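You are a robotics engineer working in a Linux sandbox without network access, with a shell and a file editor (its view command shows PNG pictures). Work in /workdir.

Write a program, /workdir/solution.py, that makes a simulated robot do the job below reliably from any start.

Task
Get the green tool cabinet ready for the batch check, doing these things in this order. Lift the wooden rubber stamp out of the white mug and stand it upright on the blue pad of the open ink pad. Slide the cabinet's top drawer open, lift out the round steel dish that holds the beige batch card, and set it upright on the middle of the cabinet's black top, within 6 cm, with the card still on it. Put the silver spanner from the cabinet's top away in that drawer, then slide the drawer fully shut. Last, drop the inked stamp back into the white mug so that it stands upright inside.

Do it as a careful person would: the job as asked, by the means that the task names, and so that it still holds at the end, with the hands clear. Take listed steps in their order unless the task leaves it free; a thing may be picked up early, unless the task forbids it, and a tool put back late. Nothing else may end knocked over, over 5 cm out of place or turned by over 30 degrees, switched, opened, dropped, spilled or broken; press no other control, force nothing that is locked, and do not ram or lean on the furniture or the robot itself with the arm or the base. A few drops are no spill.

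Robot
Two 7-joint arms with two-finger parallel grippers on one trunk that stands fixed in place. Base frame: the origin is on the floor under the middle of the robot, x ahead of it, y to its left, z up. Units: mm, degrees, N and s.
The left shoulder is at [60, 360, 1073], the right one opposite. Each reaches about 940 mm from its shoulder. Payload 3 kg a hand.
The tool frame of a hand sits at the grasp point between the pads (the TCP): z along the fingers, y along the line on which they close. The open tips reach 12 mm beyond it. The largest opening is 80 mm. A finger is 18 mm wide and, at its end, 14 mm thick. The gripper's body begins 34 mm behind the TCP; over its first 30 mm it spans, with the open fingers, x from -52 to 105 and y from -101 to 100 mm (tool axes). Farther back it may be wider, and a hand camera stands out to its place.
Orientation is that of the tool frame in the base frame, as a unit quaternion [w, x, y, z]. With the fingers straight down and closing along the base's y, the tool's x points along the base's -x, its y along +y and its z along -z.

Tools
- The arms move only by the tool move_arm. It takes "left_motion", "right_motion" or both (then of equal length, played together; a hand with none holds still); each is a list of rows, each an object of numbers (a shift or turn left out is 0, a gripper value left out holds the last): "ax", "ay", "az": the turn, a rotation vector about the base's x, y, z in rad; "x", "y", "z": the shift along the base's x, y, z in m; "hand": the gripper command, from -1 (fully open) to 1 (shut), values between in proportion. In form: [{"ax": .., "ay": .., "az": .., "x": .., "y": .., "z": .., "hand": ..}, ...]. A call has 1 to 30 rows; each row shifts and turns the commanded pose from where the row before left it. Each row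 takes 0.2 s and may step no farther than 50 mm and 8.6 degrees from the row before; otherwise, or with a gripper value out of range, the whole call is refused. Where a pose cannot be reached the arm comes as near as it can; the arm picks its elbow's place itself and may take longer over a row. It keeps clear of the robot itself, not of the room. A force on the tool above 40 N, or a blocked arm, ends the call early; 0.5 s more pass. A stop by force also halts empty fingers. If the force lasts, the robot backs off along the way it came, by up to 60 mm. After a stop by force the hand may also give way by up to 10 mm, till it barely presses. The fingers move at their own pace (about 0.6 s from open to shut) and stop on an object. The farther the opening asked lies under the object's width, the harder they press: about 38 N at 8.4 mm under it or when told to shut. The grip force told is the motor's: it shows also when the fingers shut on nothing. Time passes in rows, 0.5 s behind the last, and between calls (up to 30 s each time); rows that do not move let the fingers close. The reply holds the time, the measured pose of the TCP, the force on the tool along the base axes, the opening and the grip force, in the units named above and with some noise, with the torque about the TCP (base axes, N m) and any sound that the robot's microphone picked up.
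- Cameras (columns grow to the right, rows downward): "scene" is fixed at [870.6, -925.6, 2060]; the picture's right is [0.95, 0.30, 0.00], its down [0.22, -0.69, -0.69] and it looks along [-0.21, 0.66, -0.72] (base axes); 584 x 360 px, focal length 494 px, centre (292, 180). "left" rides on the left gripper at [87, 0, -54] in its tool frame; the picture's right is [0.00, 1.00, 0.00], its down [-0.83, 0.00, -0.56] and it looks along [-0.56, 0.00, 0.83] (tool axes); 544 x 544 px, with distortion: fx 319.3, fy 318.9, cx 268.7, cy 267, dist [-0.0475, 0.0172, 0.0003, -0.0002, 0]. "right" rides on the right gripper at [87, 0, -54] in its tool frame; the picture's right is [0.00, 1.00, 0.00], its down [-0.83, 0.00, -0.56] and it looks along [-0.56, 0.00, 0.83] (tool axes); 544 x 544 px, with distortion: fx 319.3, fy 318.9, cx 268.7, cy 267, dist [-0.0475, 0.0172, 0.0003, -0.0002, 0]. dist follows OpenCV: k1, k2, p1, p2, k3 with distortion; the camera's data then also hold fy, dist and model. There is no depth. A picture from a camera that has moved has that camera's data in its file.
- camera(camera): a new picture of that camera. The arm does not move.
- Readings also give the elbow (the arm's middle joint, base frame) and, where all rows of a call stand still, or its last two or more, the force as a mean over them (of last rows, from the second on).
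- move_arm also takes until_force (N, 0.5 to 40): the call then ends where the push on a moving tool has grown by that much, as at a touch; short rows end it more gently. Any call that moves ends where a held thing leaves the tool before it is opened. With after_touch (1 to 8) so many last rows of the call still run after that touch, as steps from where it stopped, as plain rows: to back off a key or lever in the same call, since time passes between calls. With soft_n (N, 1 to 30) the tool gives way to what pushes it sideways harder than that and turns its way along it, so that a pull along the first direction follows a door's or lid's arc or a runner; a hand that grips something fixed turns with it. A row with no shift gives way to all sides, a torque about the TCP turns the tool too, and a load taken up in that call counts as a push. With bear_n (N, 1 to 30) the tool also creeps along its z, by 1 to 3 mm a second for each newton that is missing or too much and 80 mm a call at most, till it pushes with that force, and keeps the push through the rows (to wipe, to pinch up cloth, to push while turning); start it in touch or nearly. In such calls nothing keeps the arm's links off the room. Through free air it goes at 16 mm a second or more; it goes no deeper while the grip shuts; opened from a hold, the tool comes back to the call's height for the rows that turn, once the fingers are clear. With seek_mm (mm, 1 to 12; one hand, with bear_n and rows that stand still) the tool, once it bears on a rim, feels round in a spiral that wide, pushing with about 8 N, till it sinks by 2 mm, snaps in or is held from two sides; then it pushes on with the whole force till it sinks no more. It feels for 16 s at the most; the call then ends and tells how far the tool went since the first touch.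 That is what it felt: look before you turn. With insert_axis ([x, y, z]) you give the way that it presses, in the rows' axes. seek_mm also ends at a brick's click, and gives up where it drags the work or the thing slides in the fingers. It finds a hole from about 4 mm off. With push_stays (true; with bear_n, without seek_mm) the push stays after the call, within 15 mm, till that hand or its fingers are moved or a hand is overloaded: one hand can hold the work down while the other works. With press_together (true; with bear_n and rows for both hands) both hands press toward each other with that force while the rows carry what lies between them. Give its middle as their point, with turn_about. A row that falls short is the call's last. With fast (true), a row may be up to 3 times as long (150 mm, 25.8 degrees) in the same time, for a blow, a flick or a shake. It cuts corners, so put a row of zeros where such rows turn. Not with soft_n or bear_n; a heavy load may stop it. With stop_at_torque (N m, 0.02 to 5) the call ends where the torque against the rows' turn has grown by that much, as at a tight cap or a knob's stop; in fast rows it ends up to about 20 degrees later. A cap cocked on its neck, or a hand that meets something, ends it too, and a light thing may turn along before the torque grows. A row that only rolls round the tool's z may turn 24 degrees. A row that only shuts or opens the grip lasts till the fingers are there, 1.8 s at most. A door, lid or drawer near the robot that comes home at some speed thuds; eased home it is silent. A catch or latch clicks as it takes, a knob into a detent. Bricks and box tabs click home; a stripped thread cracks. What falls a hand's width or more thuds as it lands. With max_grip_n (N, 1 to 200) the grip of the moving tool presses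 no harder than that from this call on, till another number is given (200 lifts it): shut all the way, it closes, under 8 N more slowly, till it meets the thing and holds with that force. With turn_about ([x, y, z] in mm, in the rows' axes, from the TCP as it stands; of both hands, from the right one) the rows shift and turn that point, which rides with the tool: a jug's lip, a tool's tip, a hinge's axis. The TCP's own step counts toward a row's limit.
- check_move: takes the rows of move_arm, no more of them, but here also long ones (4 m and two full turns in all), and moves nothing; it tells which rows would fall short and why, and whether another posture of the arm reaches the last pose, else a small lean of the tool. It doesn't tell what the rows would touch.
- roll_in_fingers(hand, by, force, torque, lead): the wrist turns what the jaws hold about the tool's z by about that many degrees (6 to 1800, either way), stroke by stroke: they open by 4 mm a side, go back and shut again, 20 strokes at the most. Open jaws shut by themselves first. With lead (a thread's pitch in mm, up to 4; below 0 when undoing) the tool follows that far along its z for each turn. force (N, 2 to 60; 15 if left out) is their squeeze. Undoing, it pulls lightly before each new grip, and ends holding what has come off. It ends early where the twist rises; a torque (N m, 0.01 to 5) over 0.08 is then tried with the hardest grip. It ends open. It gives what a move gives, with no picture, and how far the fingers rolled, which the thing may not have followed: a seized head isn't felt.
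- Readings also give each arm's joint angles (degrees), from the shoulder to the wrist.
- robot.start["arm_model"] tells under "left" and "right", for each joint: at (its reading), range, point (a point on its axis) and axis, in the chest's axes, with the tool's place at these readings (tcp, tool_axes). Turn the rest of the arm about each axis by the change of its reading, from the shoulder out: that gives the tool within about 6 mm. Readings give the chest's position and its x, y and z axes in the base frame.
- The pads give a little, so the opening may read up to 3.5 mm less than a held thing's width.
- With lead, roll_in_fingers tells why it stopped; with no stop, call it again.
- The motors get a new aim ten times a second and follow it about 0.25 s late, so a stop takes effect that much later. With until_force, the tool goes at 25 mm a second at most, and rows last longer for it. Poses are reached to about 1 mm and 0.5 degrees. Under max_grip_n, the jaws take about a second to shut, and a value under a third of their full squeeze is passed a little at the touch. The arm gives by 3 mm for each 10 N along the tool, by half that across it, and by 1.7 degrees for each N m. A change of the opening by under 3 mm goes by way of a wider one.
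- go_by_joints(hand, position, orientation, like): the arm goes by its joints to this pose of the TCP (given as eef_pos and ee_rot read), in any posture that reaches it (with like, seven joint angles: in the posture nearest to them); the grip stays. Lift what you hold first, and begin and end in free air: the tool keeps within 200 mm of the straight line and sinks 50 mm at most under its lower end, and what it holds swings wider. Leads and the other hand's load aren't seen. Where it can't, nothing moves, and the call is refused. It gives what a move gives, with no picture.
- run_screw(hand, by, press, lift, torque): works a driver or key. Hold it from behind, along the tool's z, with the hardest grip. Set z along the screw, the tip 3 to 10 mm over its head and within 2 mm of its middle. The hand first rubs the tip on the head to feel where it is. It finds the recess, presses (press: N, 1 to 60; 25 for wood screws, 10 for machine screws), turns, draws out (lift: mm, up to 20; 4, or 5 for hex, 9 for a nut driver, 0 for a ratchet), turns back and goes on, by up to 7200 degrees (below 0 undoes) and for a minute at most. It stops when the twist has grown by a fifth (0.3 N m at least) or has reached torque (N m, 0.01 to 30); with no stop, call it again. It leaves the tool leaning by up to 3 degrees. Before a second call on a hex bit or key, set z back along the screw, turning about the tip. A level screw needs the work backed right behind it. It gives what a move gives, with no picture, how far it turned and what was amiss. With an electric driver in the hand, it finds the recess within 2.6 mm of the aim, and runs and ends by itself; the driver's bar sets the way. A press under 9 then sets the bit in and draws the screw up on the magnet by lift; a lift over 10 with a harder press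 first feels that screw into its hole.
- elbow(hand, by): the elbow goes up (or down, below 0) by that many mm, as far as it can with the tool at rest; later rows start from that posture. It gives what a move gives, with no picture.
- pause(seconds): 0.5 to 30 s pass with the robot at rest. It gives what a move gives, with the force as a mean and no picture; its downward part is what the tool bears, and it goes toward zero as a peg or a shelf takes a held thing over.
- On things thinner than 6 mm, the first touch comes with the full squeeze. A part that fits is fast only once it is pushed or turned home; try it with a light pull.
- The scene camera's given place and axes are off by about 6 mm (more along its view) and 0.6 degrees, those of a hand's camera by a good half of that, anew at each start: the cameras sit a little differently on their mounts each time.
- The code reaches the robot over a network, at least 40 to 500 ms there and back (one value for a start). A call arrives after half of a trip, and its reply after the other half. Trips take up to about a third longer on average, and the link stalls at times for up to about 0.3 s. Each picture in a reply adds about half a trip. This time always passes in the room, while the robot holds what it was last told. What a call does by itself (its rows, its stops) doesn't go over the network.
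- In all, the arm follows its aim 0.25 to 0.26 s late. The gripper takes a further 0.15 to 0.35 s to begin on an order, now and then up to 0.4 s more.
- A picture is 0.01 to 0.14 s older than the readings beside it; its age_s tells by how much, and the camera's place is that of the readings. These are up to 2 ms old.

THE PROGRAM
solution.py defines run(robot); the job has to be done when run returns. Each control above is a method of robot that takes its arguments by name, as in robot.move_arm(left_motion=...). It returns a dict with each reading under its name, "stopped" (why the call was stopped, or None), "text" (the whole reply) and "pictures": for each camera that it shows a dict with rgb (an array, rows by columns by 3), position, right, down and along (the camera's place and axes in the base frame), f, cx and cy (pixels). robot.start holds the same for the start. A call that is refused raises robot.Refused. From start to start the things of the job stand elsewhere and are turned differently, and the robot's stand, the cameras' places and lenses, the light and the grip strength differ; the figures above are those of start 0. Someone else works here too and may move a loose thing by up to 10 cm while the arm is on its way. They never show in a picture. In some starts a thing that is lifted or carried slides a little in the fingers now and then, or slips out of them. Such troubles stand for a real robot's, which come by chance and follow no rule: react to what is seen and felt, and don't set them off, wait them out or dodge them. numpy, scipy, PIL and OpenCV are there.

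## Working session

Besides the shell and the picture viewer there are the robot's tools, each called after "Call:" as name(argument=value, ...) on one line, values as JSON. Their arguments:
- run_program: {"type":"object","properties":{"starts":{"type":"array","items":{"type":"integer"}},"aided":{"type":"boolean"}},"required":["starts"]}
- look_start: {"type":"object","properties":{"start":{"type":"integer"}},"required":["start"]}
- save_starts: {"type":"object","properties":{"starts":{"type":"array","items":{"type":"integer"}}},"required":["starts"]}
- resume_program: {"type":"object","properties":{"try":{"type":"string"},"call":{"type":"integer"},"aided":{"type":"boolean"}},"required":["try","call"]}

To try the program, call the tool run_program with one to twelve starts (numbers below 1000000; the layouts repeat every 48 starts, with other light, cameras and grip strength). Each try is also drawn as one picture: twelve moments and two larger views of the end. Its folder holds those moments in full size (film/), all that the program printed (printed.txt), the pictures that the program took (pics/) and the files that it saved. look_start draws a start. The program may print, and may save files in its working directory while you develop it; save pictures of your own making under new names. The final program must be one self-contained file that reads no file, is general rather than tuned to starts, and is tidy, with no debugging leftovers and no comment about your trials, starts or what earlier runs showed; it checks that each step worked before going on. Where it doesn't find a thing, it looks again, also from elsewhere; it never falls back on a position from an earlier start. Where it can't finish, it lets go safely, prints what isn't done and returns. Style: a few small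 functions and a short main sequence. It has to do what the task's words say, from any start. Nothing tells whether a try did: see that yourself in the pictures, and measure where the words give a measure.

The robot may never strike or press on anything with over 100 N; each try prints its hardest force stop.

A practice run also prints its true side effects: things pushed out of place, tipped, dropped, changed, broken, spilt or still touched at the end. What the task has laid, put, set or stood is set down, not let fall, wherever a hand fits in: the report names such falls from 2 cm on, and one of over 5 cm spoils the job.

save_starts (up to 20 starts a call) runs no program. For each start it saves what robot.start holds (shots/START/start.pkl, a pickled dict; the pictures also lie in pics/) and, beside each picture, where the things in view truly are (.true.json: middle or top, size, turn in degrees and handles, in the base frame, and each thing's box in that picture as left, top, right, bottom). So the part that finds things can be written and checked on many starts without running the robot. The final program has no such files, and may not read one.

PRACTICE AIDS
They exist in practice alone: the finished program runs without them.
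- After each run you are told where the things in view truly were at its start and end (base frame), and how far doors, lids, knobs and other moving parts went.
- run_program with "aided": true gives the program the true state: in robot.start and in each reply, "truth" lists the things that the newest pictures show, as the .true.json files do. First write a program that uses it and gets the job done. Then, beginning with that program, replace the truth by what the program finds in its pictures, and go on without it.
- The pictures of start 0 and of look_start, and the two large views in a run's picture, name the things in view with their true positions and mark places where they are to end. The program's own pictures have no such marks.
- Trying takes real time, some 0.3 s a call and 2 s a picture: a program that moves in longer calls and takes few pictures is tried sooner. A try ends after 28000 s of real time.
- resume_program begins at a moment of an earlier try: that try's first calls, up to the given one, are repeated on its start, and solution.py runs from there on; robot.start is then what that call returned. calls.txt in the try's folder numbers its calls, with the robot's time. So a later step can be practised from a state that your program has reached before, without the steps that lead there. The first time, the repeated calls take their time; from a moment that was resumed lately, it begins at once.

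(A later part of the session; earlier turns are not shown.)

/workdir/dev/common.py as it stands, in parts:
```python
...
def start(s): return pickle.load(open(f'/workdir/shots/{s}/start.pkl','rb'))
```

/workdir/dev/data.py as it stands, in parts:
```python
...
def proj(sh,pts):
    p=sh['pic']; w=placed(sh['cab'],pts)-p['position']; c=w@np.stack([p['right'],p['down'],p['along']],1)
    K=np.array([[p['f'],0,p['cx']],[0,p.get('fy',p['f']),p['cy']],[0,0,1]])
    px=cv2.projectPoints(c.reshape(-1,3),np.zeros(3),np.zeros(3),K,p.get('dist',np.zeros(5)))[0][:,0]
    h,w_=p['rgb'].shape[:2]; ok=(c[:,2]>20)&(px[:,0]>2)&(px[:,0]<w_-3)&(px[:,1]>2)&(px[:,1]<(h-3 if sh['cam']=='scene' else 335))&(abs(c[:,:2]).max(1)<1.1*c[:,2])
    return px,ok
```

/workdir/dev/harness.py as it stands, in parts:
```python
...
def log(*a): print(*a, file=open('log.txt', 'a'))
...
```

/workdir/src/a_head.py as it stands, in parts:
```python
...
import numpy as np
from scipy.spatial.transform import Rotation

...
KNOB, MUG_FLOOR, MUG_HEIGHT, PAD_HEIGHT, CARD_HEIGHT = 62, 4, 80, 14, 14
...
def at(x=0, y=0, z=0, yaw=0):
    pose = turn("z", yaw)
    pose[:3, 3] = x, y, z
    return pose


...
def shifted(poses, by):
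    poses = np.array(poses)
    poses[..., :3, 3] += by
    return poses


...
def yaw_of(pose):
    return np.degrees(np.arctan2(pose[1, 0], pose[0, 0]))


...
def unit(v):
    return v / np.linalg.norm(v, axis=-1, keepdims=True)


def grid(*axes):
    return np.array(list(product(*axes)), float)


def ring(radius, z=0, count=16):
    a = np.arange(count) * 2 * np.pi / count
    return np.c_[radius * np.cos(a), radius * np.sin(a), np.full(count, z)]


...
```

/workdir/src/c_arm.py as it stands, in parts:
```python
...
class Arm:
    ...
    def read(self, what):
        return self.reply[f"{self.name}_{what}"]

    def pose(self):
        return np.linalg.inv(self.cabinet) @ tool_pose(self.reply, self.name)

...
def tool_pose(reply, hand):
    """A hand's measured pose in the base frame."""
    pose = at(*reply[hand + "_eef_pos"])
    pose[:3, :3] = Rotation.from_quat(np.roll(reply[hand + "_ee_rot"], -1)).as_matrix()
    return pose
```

View /tmp/a.png

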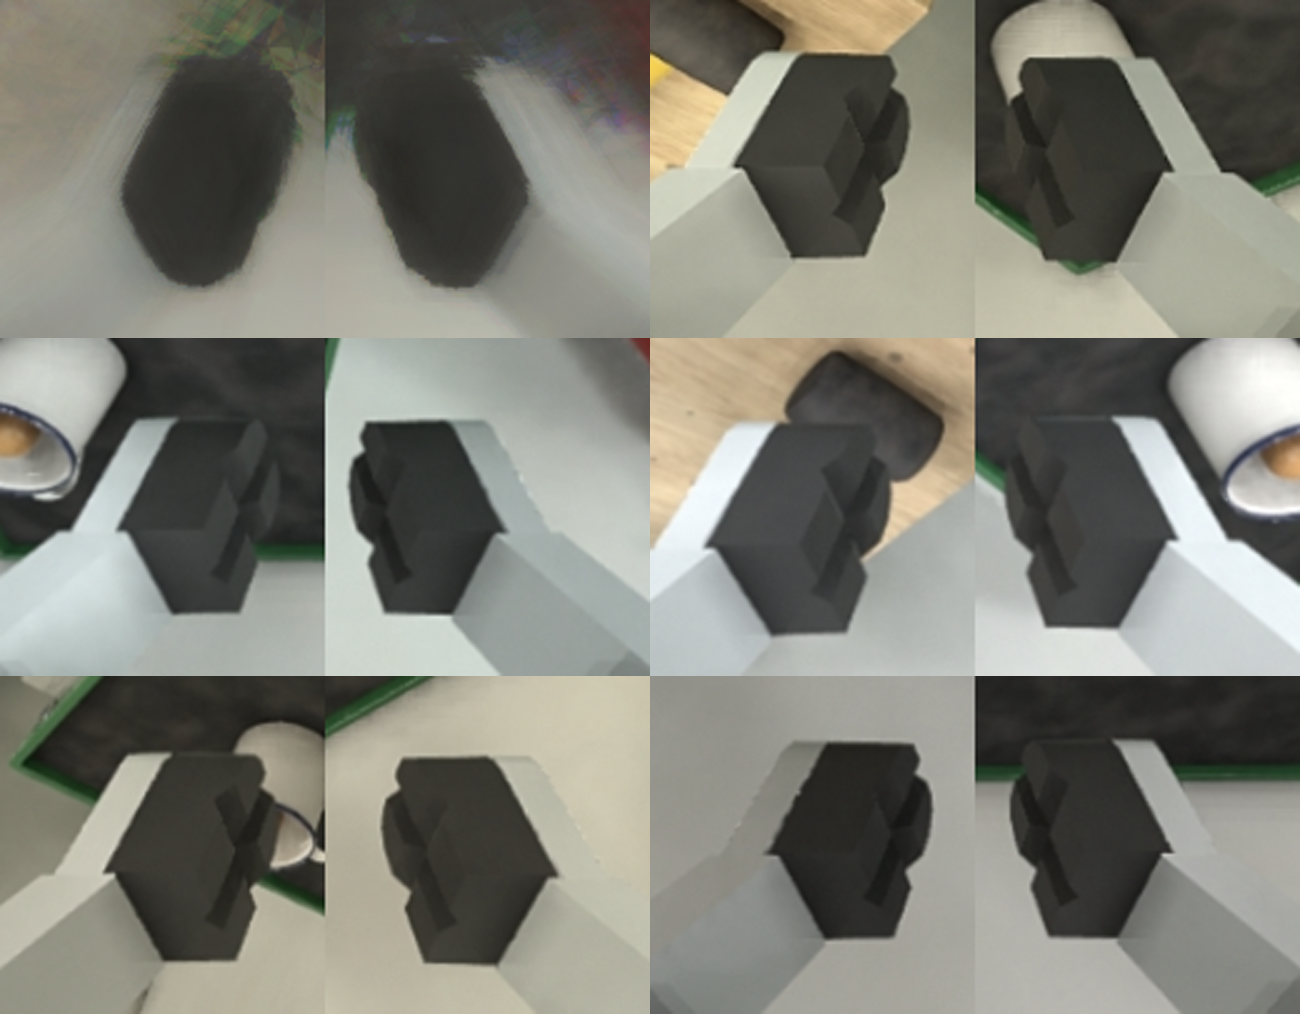

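```bash
cd /workdir; cat > src/b_eyes.py <<'E'

# --------------------------------------------------------------------------------------- seeing
# A shape is a table of points on a thing's edges: x, y, z, the outward normal, the colour that
# lies on the inner side, and whether the point counts only while it is on the silhouette.

DARK, BRIGHT, GREY, BLUE, WOOD, CARD, GREEN = range(7)


def colour_maps(rgb, mat):
    """How much each pixel is of each colour, judged against the colour of the black mat."""
    def above(value, limit, blur):
        return ((value - limit) / blur + 0.5).clip(0, 1)

    r, g, b = np.moveaxis(np.log((rgb + 4) / (mat + 4)), -1, 0)
    light, green, blue = (r + g + b) / 3, above(g - (r + b) / 2, 0.15, 0.14), above(b - r, 0.27, 0.3)
    wood = above(r - g, 0.17, 0.1) * above(r - b, 0.38, 0.2) * above(g - b, 0.15, 0.1)
    card = above(r - b, 0.16, 0.12) * above(light, 0.7, 0.4) * (1 - wood) * (1 - green)
    plain = 1 - np.max([green, blue, wood, card], 0)
    return np.array([plain * above(-light, -0.6, 0.5), plain * above(light, 0.55, 0.5),
                     plain * above(light, 0.22, 0.3), blue, wood, card, green], np.float32)


def edge(points, normals, colour, smooth=0):
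    points, normals = np.broadcast_arrays(np.array(points, float), unit(np.array(normals, float)))
    return np.c_[points, normals, np.tile([colour, smooth], (len(points), 1))]


def rectangle(half_x, half_y, z, colour, step, y=0):
    xs, ys = (np.linspace(-h, h, 2 * round(h / step) * 2 + 1)[1::2] for h in (half_x, half_y))
    return np.vstack([edge(grid(xs, [y + s * half_y], [z]), [0, s, 0], colour) for s in (-1, 1)]
                     + [edge(grid([s * half_x], y + ys, [z]), [s, 0, 0], colour) for s in (-1, 1)])


def circle(radius, z, colour, count, outward=1, rise=0, smooth=0, x=0):
    return edge(ring(radius, z, count) + [x, 0, 0], ring(outward, rise, count), colour, smooth)


def block(half, z, colour):
    """The twelve rounded edges of a block."""
    edges = []
    for axis, a, b, angle in product(range(3), (-1, 1), (-1, 1), np.radians([15, 45, 75])):
        normal, h = np.array([0, a * np.cos(angle), b * np.sin(angle)]), np.roll(half, -axis)
        points = grid(np.arange(-h[0], h[0], 2 * h[0] / round(h[0] / 5))[1:], [a * (h[1] - 2)], [b * (h[2] - 2)])
        edges.append(edge(np.roll(points + 2 * normal, axis, 1) + [0, 0, z], np.roll(normal, axis), colour, 1))
    return np.vstack(edges)


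def kept(shape, test):
    return shape[test(*shape[:, :3].T)]


SHAPES = {
    "mug": np.vstack([circle(38.5, 79, BLUE, 20, -1), circle(43.5, 79, BLUE, 20), circle(38.5, 79, BRIGHT, 20),
                      circle(38, 1, BRIGHT, 20, rise=-0.5, smooth=1),
                      *[circle(40.5, z, BRIGHT, 20, smooth=1) for z in (15, 30, 45, 60)],
                      *[edge([[x, s * 4, z] for x, z in ((54, 66), (66, 62), (71, 48), (66, 32))], [0, s, 0], BRIGHT)
                        for s in (-1, 1)]]),
    "pad": np.vstack([rectangle(48, 29, 0, BLUE, 8), rectangle(49, 31, -6, GREY, 24, y=72)]),
    "dish": np.vstack([kept(rectangle(63.5, 38, CARD_HEIGHT, CARD, 6), lambda x, y, z: abs(np.hypot(x, y) - 48) > 5),
                       circle(54.5, 34, DARK, 24, -1)]),
    "spanner": np.vstack([*[edge(grid(range(-54, 55, 9), [s * 5.7], [5]), [0, s, 0], BRIGHT) for s in (-1, 1)],
                          *[kept(circle(12.5, 5, BRIGHT, 8, x=s * 74), lambda x, y, z: abs(x) > 64) for s in (-1, 1)]]),
    "stamp": np.vstack([block([31, 16, 8], 11, WOOD), *[circle(radius, z, WOOD, 18, rise=rise, smooth=1) for radius, z, rise in (
        (7.5, 27, 0), (8, 36, -0.2), (11, 45, -0.35), (14, 54, -0.25), (15, 62, 0), (13.3, 69, 0.5), (9.5, 74, 1.2), (4, 77, 3.5))]])}
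KEYS = {"mug": (BRIGHT, 45), "pad": (BLUE, 0), "dish": (CARD, CARD_HEIGHT), "spanner": (BRIGHT, 5), "stamp": (WOOD, KNOB)}
PADS = np.vstack([edge([*grid([8.7], [s * 49.8], range(-5, 8, 2)), *grid(range(-6, 7, 2), [s * 49], [-8])], [0, s, 0], DARK)
                  for s in (-1, 1)])


def nudged(pose, by, pivot=0):
    """A pose shifted (x, y, z) and turned (degrees about z, x, y) about a point on its own z axis."""
    by, centre = np.r_[by, np.zeros(6 - len(by))], pose @ [0, 0, pivot, 1]
    spin = np.eye(4)
    spin[:3, :3] = Rotation.from_rotvec(np.radians(by[[4, 5, 2]])).as_matrix()
    return shifted(spin @ shifted(pose, -centre[:3]), centre[:3] + by[[0, 1, 3]])


def climb(score, steps):
    """The nearest peak of a score over small changes, and its height."""
    found = minimize(lambda by: -score(by), np.zeros(len(steps)), method="Nelder-Mead", options=dict(
        initial_simplex=np.vstack([np.zeros(len(steps)), np.diag(steps)]), xatol=0.1, fatol=1e-3, maxfev=80 * len(steps)))
    return found.x, -found.fun


def camera_pose(picture):
    return np.vstack([np.column_stack([picture[key] for key in ("right", "down", "along", "position")]), [0, 0, 0, 1]])


class View:
    """A picture without distortion, and the pose of its camera."""

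    def __init__(self, picture, pose):
        self.pose, self.blurred = pose, {}
        self.lens = np.array([[picture["f"], 0, picture["cx"]], [0, picture.get("fy", picture["f"]), picture["cy"]], [0, 0, 1]])
        rgb = cv2.undistort(picture["rgb"], self.lens, picture.get("dist", np.zeros(5)))
        self.rgb = cv2.GaussianBlur(rgb.astype(np.float32), (0, 0), 0.6)
        rows, columns = np.indices(rgb.shape[:2])
        self.rays = np.dstack([columns, rows, np.ones_like(rows)]) @ np.linalg.inv(self.lens).T
        self.clear = self.rays[..., 1] < (0.22 if "dist" in picture else 1)      # not behind the fingers

    def ground(self, height):
        """For each pixel, x and y of what it shows if that lies at this height."""
        rays = self.rays @ self.pose[:3, :3].T
        return np.moveaxis(self.pose[:2, 3] + rays[..., :2] * (height - self.pose[2, 3]) / rays[..., 2:].clip(None, -1e-3), -1, 0)

    def balance(self, dark):
        """Sort the pixels into colours, given those that mostly show something black."""
        pixels = self.rgb[dark if dark.sum() > 300 else ...].reshape(-1, 3)[::7]
        self.maps, self.blurred = colour_maps(self.rgb, np.median(pixels[pixels.sum(1) <= np.percentile(pixels.sum(1), 70)], 0)), {}

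    def matcher(self, shape, width, near, visible):
        """A function that tells how well the shape's edges lie on the picture's at each of many poses."""
        sigma = max(width * self.lens[0, 0] / max(np.linalg.norm(near - self.pose[:3, 3]), 60), 0.6)
        colours, layer = np.unique(shape[:, 6].astype(int), return_inverse=True)
        sheet = np.vstack([np.where(visible, cv2.GaussianBlur(self.maps[colour], (0, 0), sigma), np.nan) for colour in colours])
        sheet, height = sheet.astype(np.float32), len(visible)
        pairs = np.c_[np.vstack([shape[:, :3] + s * width * shape[:, 3:6] for s in (-1, 1)]), np.ones(2 * len(shape))].T

        def match(poses, seed=None):
            seen = (np.linalg.inv(self.pose) @ poses)[:, :3]
            u, v, depth = np.moveaxis((self.lens @ seen).astype(np.float32) @ pairs.astype(np.float32), 1, 0)
            u, v = u / depth.clip(1), v / depth.clip(1)
            u[(v < 0) | (v > height - 1)] = -9
            values = cv2.remap(sheet, u, v + np.tile(layer * height, 2).astype(np.float32), cv2.INTER_LINEAR, borderValue=np.nan)
            contrast = np.nan_to_num(values[:, :len(shape)] - values[:, len(shape):])
            toward = unit((np.linalg.inv(poses if seed is None else seed[None]) @ self.pose[:, 3])[:, :3] - shape[:, :3].mean(0))
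            weights = np.exp(-shape[:, 7] * (toward @ shape[:, 3:6].T / 0.22) ** 2)
            return (weights * contrast).sum(1) / weights.sum(1) / 0.68
        return match
E
sed -i 's/^from scipy.spatial.transform import Rotation/from scipy.optimize import minimize\nfrom scipy.spatial.transform import Rotation/' src/a_head.py
cat > dev/cal.py <<'E'
from data import *
exec(open('/workdir/src/b_eyes.py').read()); exec(open('/workdir/src/c_arm.py').read())
def mount(start,hand,PADS=PADS):
    pic=start['pictures'][hand]; tool=tool_pose(start,hand)
    view=View(pic,np.linalg.inv(tool)@camera_pose(pic))
    view.maps=np.array([-np.log(view.rgb.mean(2)+4)],np.float32); allv=np.ones_like(view.clear)
    match=view.matcher(PADS,0.7,np.zeros(3),allv)
    axes=view.pose
    poses=np.array([nudged(np.eye(4),[0,0,0])@axes@at(x,y,z)@np.linalg.inv(axes) for x,y,z in grid(np.arange(-8,8.1,1),np.arange(-8,8.1,1),np.arange(-12,12.1,2))])
    best=poses[match(poses).argmax()]
    f=lambda by: best@axes@at(by[0],by[1],by[2],by[3])@np.linalg.inv(axes)
    by,sc=climb(lambda by:match(f(by)[None])[0],[.5,.5,1,.3])
    return np.linalg.inv(axes)@np.linalg.inv(f(by))@axes,sc
if __name__=='__main__':
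    import common,time
    R=[]; t=time.time()
    for s in range(52):
        st=common.start(s)
        for h in ('left','right'):
            m,sc=mount(st,h); R.append([*m[:3,3],yaw_of(m),sc])
    R=np.array(R); np.set_printoptions(precision=2,suppress=True); print(time.time()-t,R.mean(0),R.std(0),R.min(0),R.max(0),sep='\n'); np.save('/tmp/cal.npy',R); print(R[:6],R[96:102])
E
cd dev; python cal.py
```

```text
15.104591846466064
[-0.07  1.15 -3.47 -0.04  1.05]
[2.13 2.3  3.75 0.2  0.04]
[ -5.82  -4.72 -12.99  -0.58   0.98]
[5.26 6.03 5.07 0.57 1.15]
[[-0.84  5.58 -8.2  -0.44  1.04]
 [ 2.7   5.01 -2.88  0.05  1.08]
 [-1.75  0.79 -0.82  0.01  1.06]
 [-0.36  3.89 -5.4   0.    1.06]
 [-1.1  -0.77 -6.33 -0.07  1.02]
 [-1.9   3.17 -6.47 -0.19  1.02]] [[ -3.94   4.63 -10.29  -0.18   1.02]
 [  1.53   2.03  -7.14  -0.27   1.05]
 [  5.26  -0.63  -2.78   0.2    1.09]
 [ -0.34  -0.07  -3.38  -0.06   1.  ]
 [  0.9    2.79  -1.58  -0.29   1.09]
 [  3.71   0.4   -8.07  -0.1    1.03]]
```

```bash
cd /workdir && cat src/a_head.py && cat src/b_eyes.py
```

```text
"""Get the tool cabinet ready for the batch check.

Lengths are in mm, angles in degrees.  Poses are 4 x 4 matrices in the cabinet's frame: the origin
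is on the floor under the middle of the top, x points to the wall, y to the left and z up.  A
thing's own origin is the middle of its foot.
"""
from itertools import product

import cv2
import numpy as np
from scipy.optimize import minimize
from scipy.spatial.transform import Rotation

# The cabinet
TOP, RIM, RAIL, FLOOR = 960, 972, 931, 852      # heights: mat, its rim, the top's underside, drawer floor
MAT = np.array([218, 328])                      # half sizes of the black mat
FACE, WALL = -230, 238                          # x of the cabinet's front and of the wall behind it
LIP, PULL, PULL_TOP = -262, 916, 928            # the pull: x of its lip when shut, its middle and top height
INSIDE_FRONT, INSIDE_SIDE = -210, 300
AJAR, TRAVEL = 170, 365                         # how far the drawer is drawn by its pull, and in all

# The things
KNOB, MUG_FLOOR, MUG_HEIGHT, PAD_HEIGHT, CARD_HEIGHT = 62, 4, 80, 14, 14


class Failed(Exception):
    """A step that can't be finished."""


# ------------------------------------------------------------------------------------- geometry

def at(x=0, y=0, z=0, yaw=0):
    pose = turn("z", yaw)
    pose[:3, 3] = x, y, z
    return pose


def turn(axis, angle):
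    pose = np.eye(4)
    pose[:3, :3] = Rotation.from_euler(axis, angle, degrees=True).as_matrix()
    return pose


def hand_down(azimuth=0, lean=0, roll=0):
    """Fingers down, leaning toward the azimuth; at roll 0 the camera is on the low, near side."""
    return turn("z", azimuth) @ turn("y", 180 - lean) @ turn("z", roll)


def shifted(poses, by):
    poses = np.array(poses)
    poses[..., :3, 3] += by
    return poses


def raised(pose, height):
    return shifted(pose, [0, 0, height - pose[2, 3]])


def placed(poses, points):
    """Points given in the frame of each pose, in the outer frame."""
    return np.asarray(points, float) @ np.swapaxes(poses[..., :3, :3], -1, -2) + poses[..., None, :3, 3]


def yaw_of(pose):
    return np.degrees(np.arctan2(pose[1, 0], pose[0, 0]))


def gap(a, b):
    return np.linalg.norm(a[:3, 3] - b[:3, 3])


def unit(v):
    return v / np.linalg.norm(v, axis=-1, keepdims=True)


def grid(*axes):
    return np.array(list(product(*axes)), float)


def ring(radius, z=0, count=16):
    a = np.arange(count) * 2 * np.pi / count
    return np.c_[radius * np.cos(a), radius * np.sin(a), np.full(count, z)]


def box(x0, x1, y0, y1, z0, z1):
    return (x0 + x1) / 2, (y0 + y1) / 2, (z0 + z1) / 2, (x1 - x0) / 2, (y1 - y0) / 2, (z1 - z0) / 2, 0


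def cylinder(centre, radius, z0, z1):
    return centre[0], centre[1], (z0 + z1) / 2, 0, 0, (z1 - z0) / 2, radius


def clearance(points, solids):
    """Distance of each set of points (..., n, 3) from the nearest solid; below 0 inside one."""
    x, y, z = np.ascontiguousarray(np.moveaxis(points, -1, 0), np.float32)
    least = np.full(points.shape[:-2], np.inf)
    for cx, cy, cz, hx, hy, hz, radius in np.array(solids, np.float32):
        dx, dy, dz = abs(x - cx) - hx, abs(y - cy) - hy, abs(z - cz) - hz
        side = np.sqrt(dx.clip(0) ** 2 + dy.clip(0) ** 2) + np.maximum(dx, dy).clip(None, 0) - radius
        distance = np.sqrt(side.clip(0) ** 2 + dz.clip(0) ** 2) + np.maximum(side, dz).clip(None, 0)
        least = np.minimum(least, distance.min(-1))
    return least


# --------------------------------------------------------------------------------------- seeing
# A shape is a table of points on a thing's edges: x, y, z, the outward normal, the colour that
# lies on the inner side, and whether the point counts only while it is on the silhouette.

DARK, BRIGHT, GREY, BLUE, WOOD, CARD, GREEN = range(7)


def colour_maps(rgb, mat):
    """How much each pixel is of each colour, judged against the colour of the black mat."""
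    def above(value, limit, blur):
        return ((value - limit) / blur + 0.5).clip(0, 1)

    r, g, b = np.moveaxis(np.log((rgb + 4) / (mat + 4)), -1, 0)
    light, green, blue = (r + g + b) / 3, above(g - (r + b) / 2, 0.15, 0.14), above(b - r, 0.27, 0.3)
    wood = above(r - g, 0.17, 0.1) * above(r - b, 0.38, 0.2) * above(g - b, 0.15, 0.1)
    card = above(r - b, 0.16, 0.12) * above(light, 0.7, 0.4) * (1 - wood) * (1 - green)
    plain = 1 - np.max([green, blue, wood, card], 0)
    return np.array([plain * above(-light, -0.6, 0.5), plain * above(light, 0.55, 0.5),
                     plain * above(light, 0.22, 0.3), blue, wood, card, green], np.float32)


def edge(points, normals, colour, smooth=0):
    points, normals = np.broadcast_arrays(np.array(points, float), unit(np.array(normals, float)))
    return np.c_[points, normals, np.tile([colour, smooth], (len(points), 1))]


def rectangle(half_x, half_y, z, colour, step, y=0):
    xs, ys = (np.linspace(-h, h, 2 * round(h / step) * 2 + 1)[1::2] for h in (half_x, half_y))
    return np.vstack([edge(grid(xs, [y + s * half_y], [z]), [0, s, 0], colour) for s in (-1, 1)]
                     + [edge(grid([s * half_x], y + ys, [z]), [s, 0, 0], colour) for s in (-1, 1)])


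def circle(radius, z, colour, count, outward=1, rise=0, smooth=0, x=0):
    return edge(ring(radius, z, count) + [x, 0, 0], ring(outward, rise, count), colour, smooth)


def block(half, z, colour):
    """The twelve rounded edges of a block."""
    edges = []
    for axis, a, b, angle in product(range(3), (-1, 1), (-1, 1), np.radians([15, 45, 75])):
        normal, h = np.array([0, a * np.cos(angle), b * np.sin(angle)]), np.roll(half, -axis)
        points = grid(np.arange(-h[0], h[0], 2 * h[0] / round(h[0] / 5))[1:], [a * (h[1] - 2)], [b * (h[2] - 2)])
        edges.append(edge(np.roll(points + 2 * normal, axis, 1) + [0, 0, z], np.roll(normal, axis), colour, 1))
    return np.vstack(edges)


def kept(shape, test):
    return shape[test(*shape[:, :3].T)]


SHAPES = {
    "mug": np.vstack([circle(38.5, 79, BLUE, 20, -1), circle(43.5, 79, BLUE, 20), circle(38.5, 79, BRIGHT, 20),
                      circle(38, 1, BRIGHT, 20, rise=-0.5, smooth=1),
                      *[circle(40.5, z, BRIGHT, 20, smooth=1) for z in (15, 30, 45, 60)],
                      *[edge([[x, s * 4, z] for x, z in ((54, 66), (66, 62), (71, 48), (66, 32))], [0, s, 0], BRIGHT)
                        for s in (-1, 1)]]),
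    "pad": np.vstack([rectangle(48, 29, 0, BLUE, 8), rectangle(49, 31, -6, GREY, 24, y=72)]),
    "dish": np.vstack([kept(rectangle(63.5, 38, CARD_HEIGHT, CARD, 6), lambda x, y, z: abs(np.hypot(x, y) - 48) > 5),
                       circle(54.5, 34, DARK, 24, -1)]),
    "spanner": np.vstack([*[edge(grid(range(-54, 55, 9), [s * 5.7], [5]), [0, s, 0], BRIGHT) for s in (-1, 1)],
                          *[kept(circle(12.5, 5, BRIGHT, 8, x=s * 74), lambda x, y, z: abs(x) > 64) for s in (-1, 1)]]),
    "stamp": np.vstack([block([31, 16, 8], 11, WOOD), *[circle(radius, z, WOOD, 18, rise=rise, smooth=1) for radius, z, rise in (
        (7.5, 27, 0), (8, 36, -0.2), (11, 45, -0.35), (14, 54, -0.25), (15, 62, 0), (13.3, 69, 0.5), (9.5, 74, 1.2), (4, 77, 3.5))]])}
KEYS = {"mug": (BRIGHT, 45), "pad": (BLUE, 0), "dish": (CARD, CARD_HEIGHT), "spanner": (BRIGHT, 5), "stamp": (WOOD, KNOB)}
PADS = np.vstack([edge([*grid([8.7], [s * 49.8], range(-5, 8, 2)), *grid(range(-6, 7, 2), [s * 49], [-8])], [0, s, 0], DARK)
                  for s in (-1, 1)])


def nudged(pose, by, pivot=0):
    """A pose shifted (x, y, z) and turned (degrees about z, x, y) about a point on its own z axis."""
    by, centre = np.r_[by, np.zeros(6 - len(by))], pose @ [0, 0, pivot, 1]
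    spin = np.eye(4)
    spin[:3, :3] = Rotation.from_rotvec(np.radians(by[[4, 5, 2]])).as_matrix()
    return shifted(spin @ shifted(pose, -centre[:3]), centre[:3] + by[[0, 1, 3]])


def climb(score, steps):
    """The nearest peak of a score over small changes, and its height."""
    found = minimize(lambda by: -score(by), np.zeros(len(steps)), method="Nelder-Mead", options=dict(
        initial_simplex=np.vstack([np.zeros(len(steps)), np.diag(steps)]), xatol=0.1, fatol=1e-3, maxfev=80 * len(steps)))
    return found.x, -found.fun


def camera_pose(picture):
    return np.vstack([np.column_stack([picture[key] for key in ("right", "down", "along", "position")]), [0, 0, 0, 1]])


class View:
    """A picture without distortion, and the pose of its camera."""

    def __init__(self, picture, pose):
        self.pose, self.blurred = pose, {}
        self.lens = np.array([[picture["f"], 0, picture["cx"]], [0, picture.get("fy", picture["f"]), picture["cy"]], [0, 0, 1]])
        rgb = cv2.undistort(picture["rgb"], self.lens, picture.get("dist", np.zeros(5)))
        self.rgb = cv2.GaussianBlur(rgb.astype(np.float32), (0, 0), 0.6)
        rows, columns = np.indices(rgb.shape[:2])
        self.rays = np.dstack([columns, rows, np.ones_like(rows)]) @ np.linalg.inv(self.lens).T
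        self.clear = self.rays[..., 1] < (0.22 if "dist" in picture else 1)      # not behind the fingers

    def ground(self, height):
        """For each pixel, x and y of what it shows if that lies at this height."""
        rays = self.rays @ self.pose[:3, :3].T
        return np.moveaxis(self.pose[:2, 3] + rays[..., :2] * (height - self.pose[2, 3]) / rays[..., 2:].clip(None, -1e-3), -1, 0)

    def balance(self, dark):
        """Sort the pixels into colours, given those that mostly show something black."""
        pixels = self.rgb[dark if dark.sum() > 300 else ...].reshape(-1, 3)[::7]
        self.maps, self.blurred = colour_maps(self.rgb, np.median(pixels[pixels.sum(1) <= np.percentile(pixels.sum(1), 70)], 0)), {}

    def matcher(self, shape, width, near, visible):
        """A function that tells how well the shape's edges lie on the picture's at each of many poses."""
        sigma = max(width * self.lens[0, 0] / max(np.linalg.norm(near - self.pose[:3, 3]), 60), 0.6)
        colours, layer = np.unique(shape[:, 6].astype(int), return_inverse=True)
        sheet = np.vstack([np.where(visible, cv2.GaussianBlur(self.maps[colour], (0, 0), sigma), np.nan) for colour in colours])
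        sheet, height = sheet.astype(np.float32), len(visible)
        pairs = np.c_[np.vstack([shape[:, :3] + s * width * shape[:, 3:6] for s in (-1, 1)]), np.ones(2 * len(shape))].T

        def match(poses, seed=None):
            seen = (np.linalg.inv(self.pose) @ poses)[:, :3]
            u, v, depth = np.moveaxis((self.lens @ seen).astype(np.float32) @ pairs.astype(np.float32), 1, 0)
            u, v = u / depth.clip(1), v / depth.clip(1)
            u[(v < 0) | (v > height - 1)] = -9
            values = cv2.remap(sheet, u, v + np.tile(layer * height, 2).astype(np.float32), cv2.INTER_LINEAR, borderValue=np.nan)
            contrast = np.nan_to_num(values[:, :len(shape)] - values[:, len(shape):])
            toward = unit((np.linalg.inv(poses if seed is None else seed[None]) @ self.pose[:, 3])[:, :3] - shape[:, :3].mean(0))
            weights = np.exp(-shape[:, 7] * (toward @ shape[:, 3:6].T / 0.22) ** 2)
            return (weights * contrast).sum(1) / weights.sum(1) / 0.68
        return match
```

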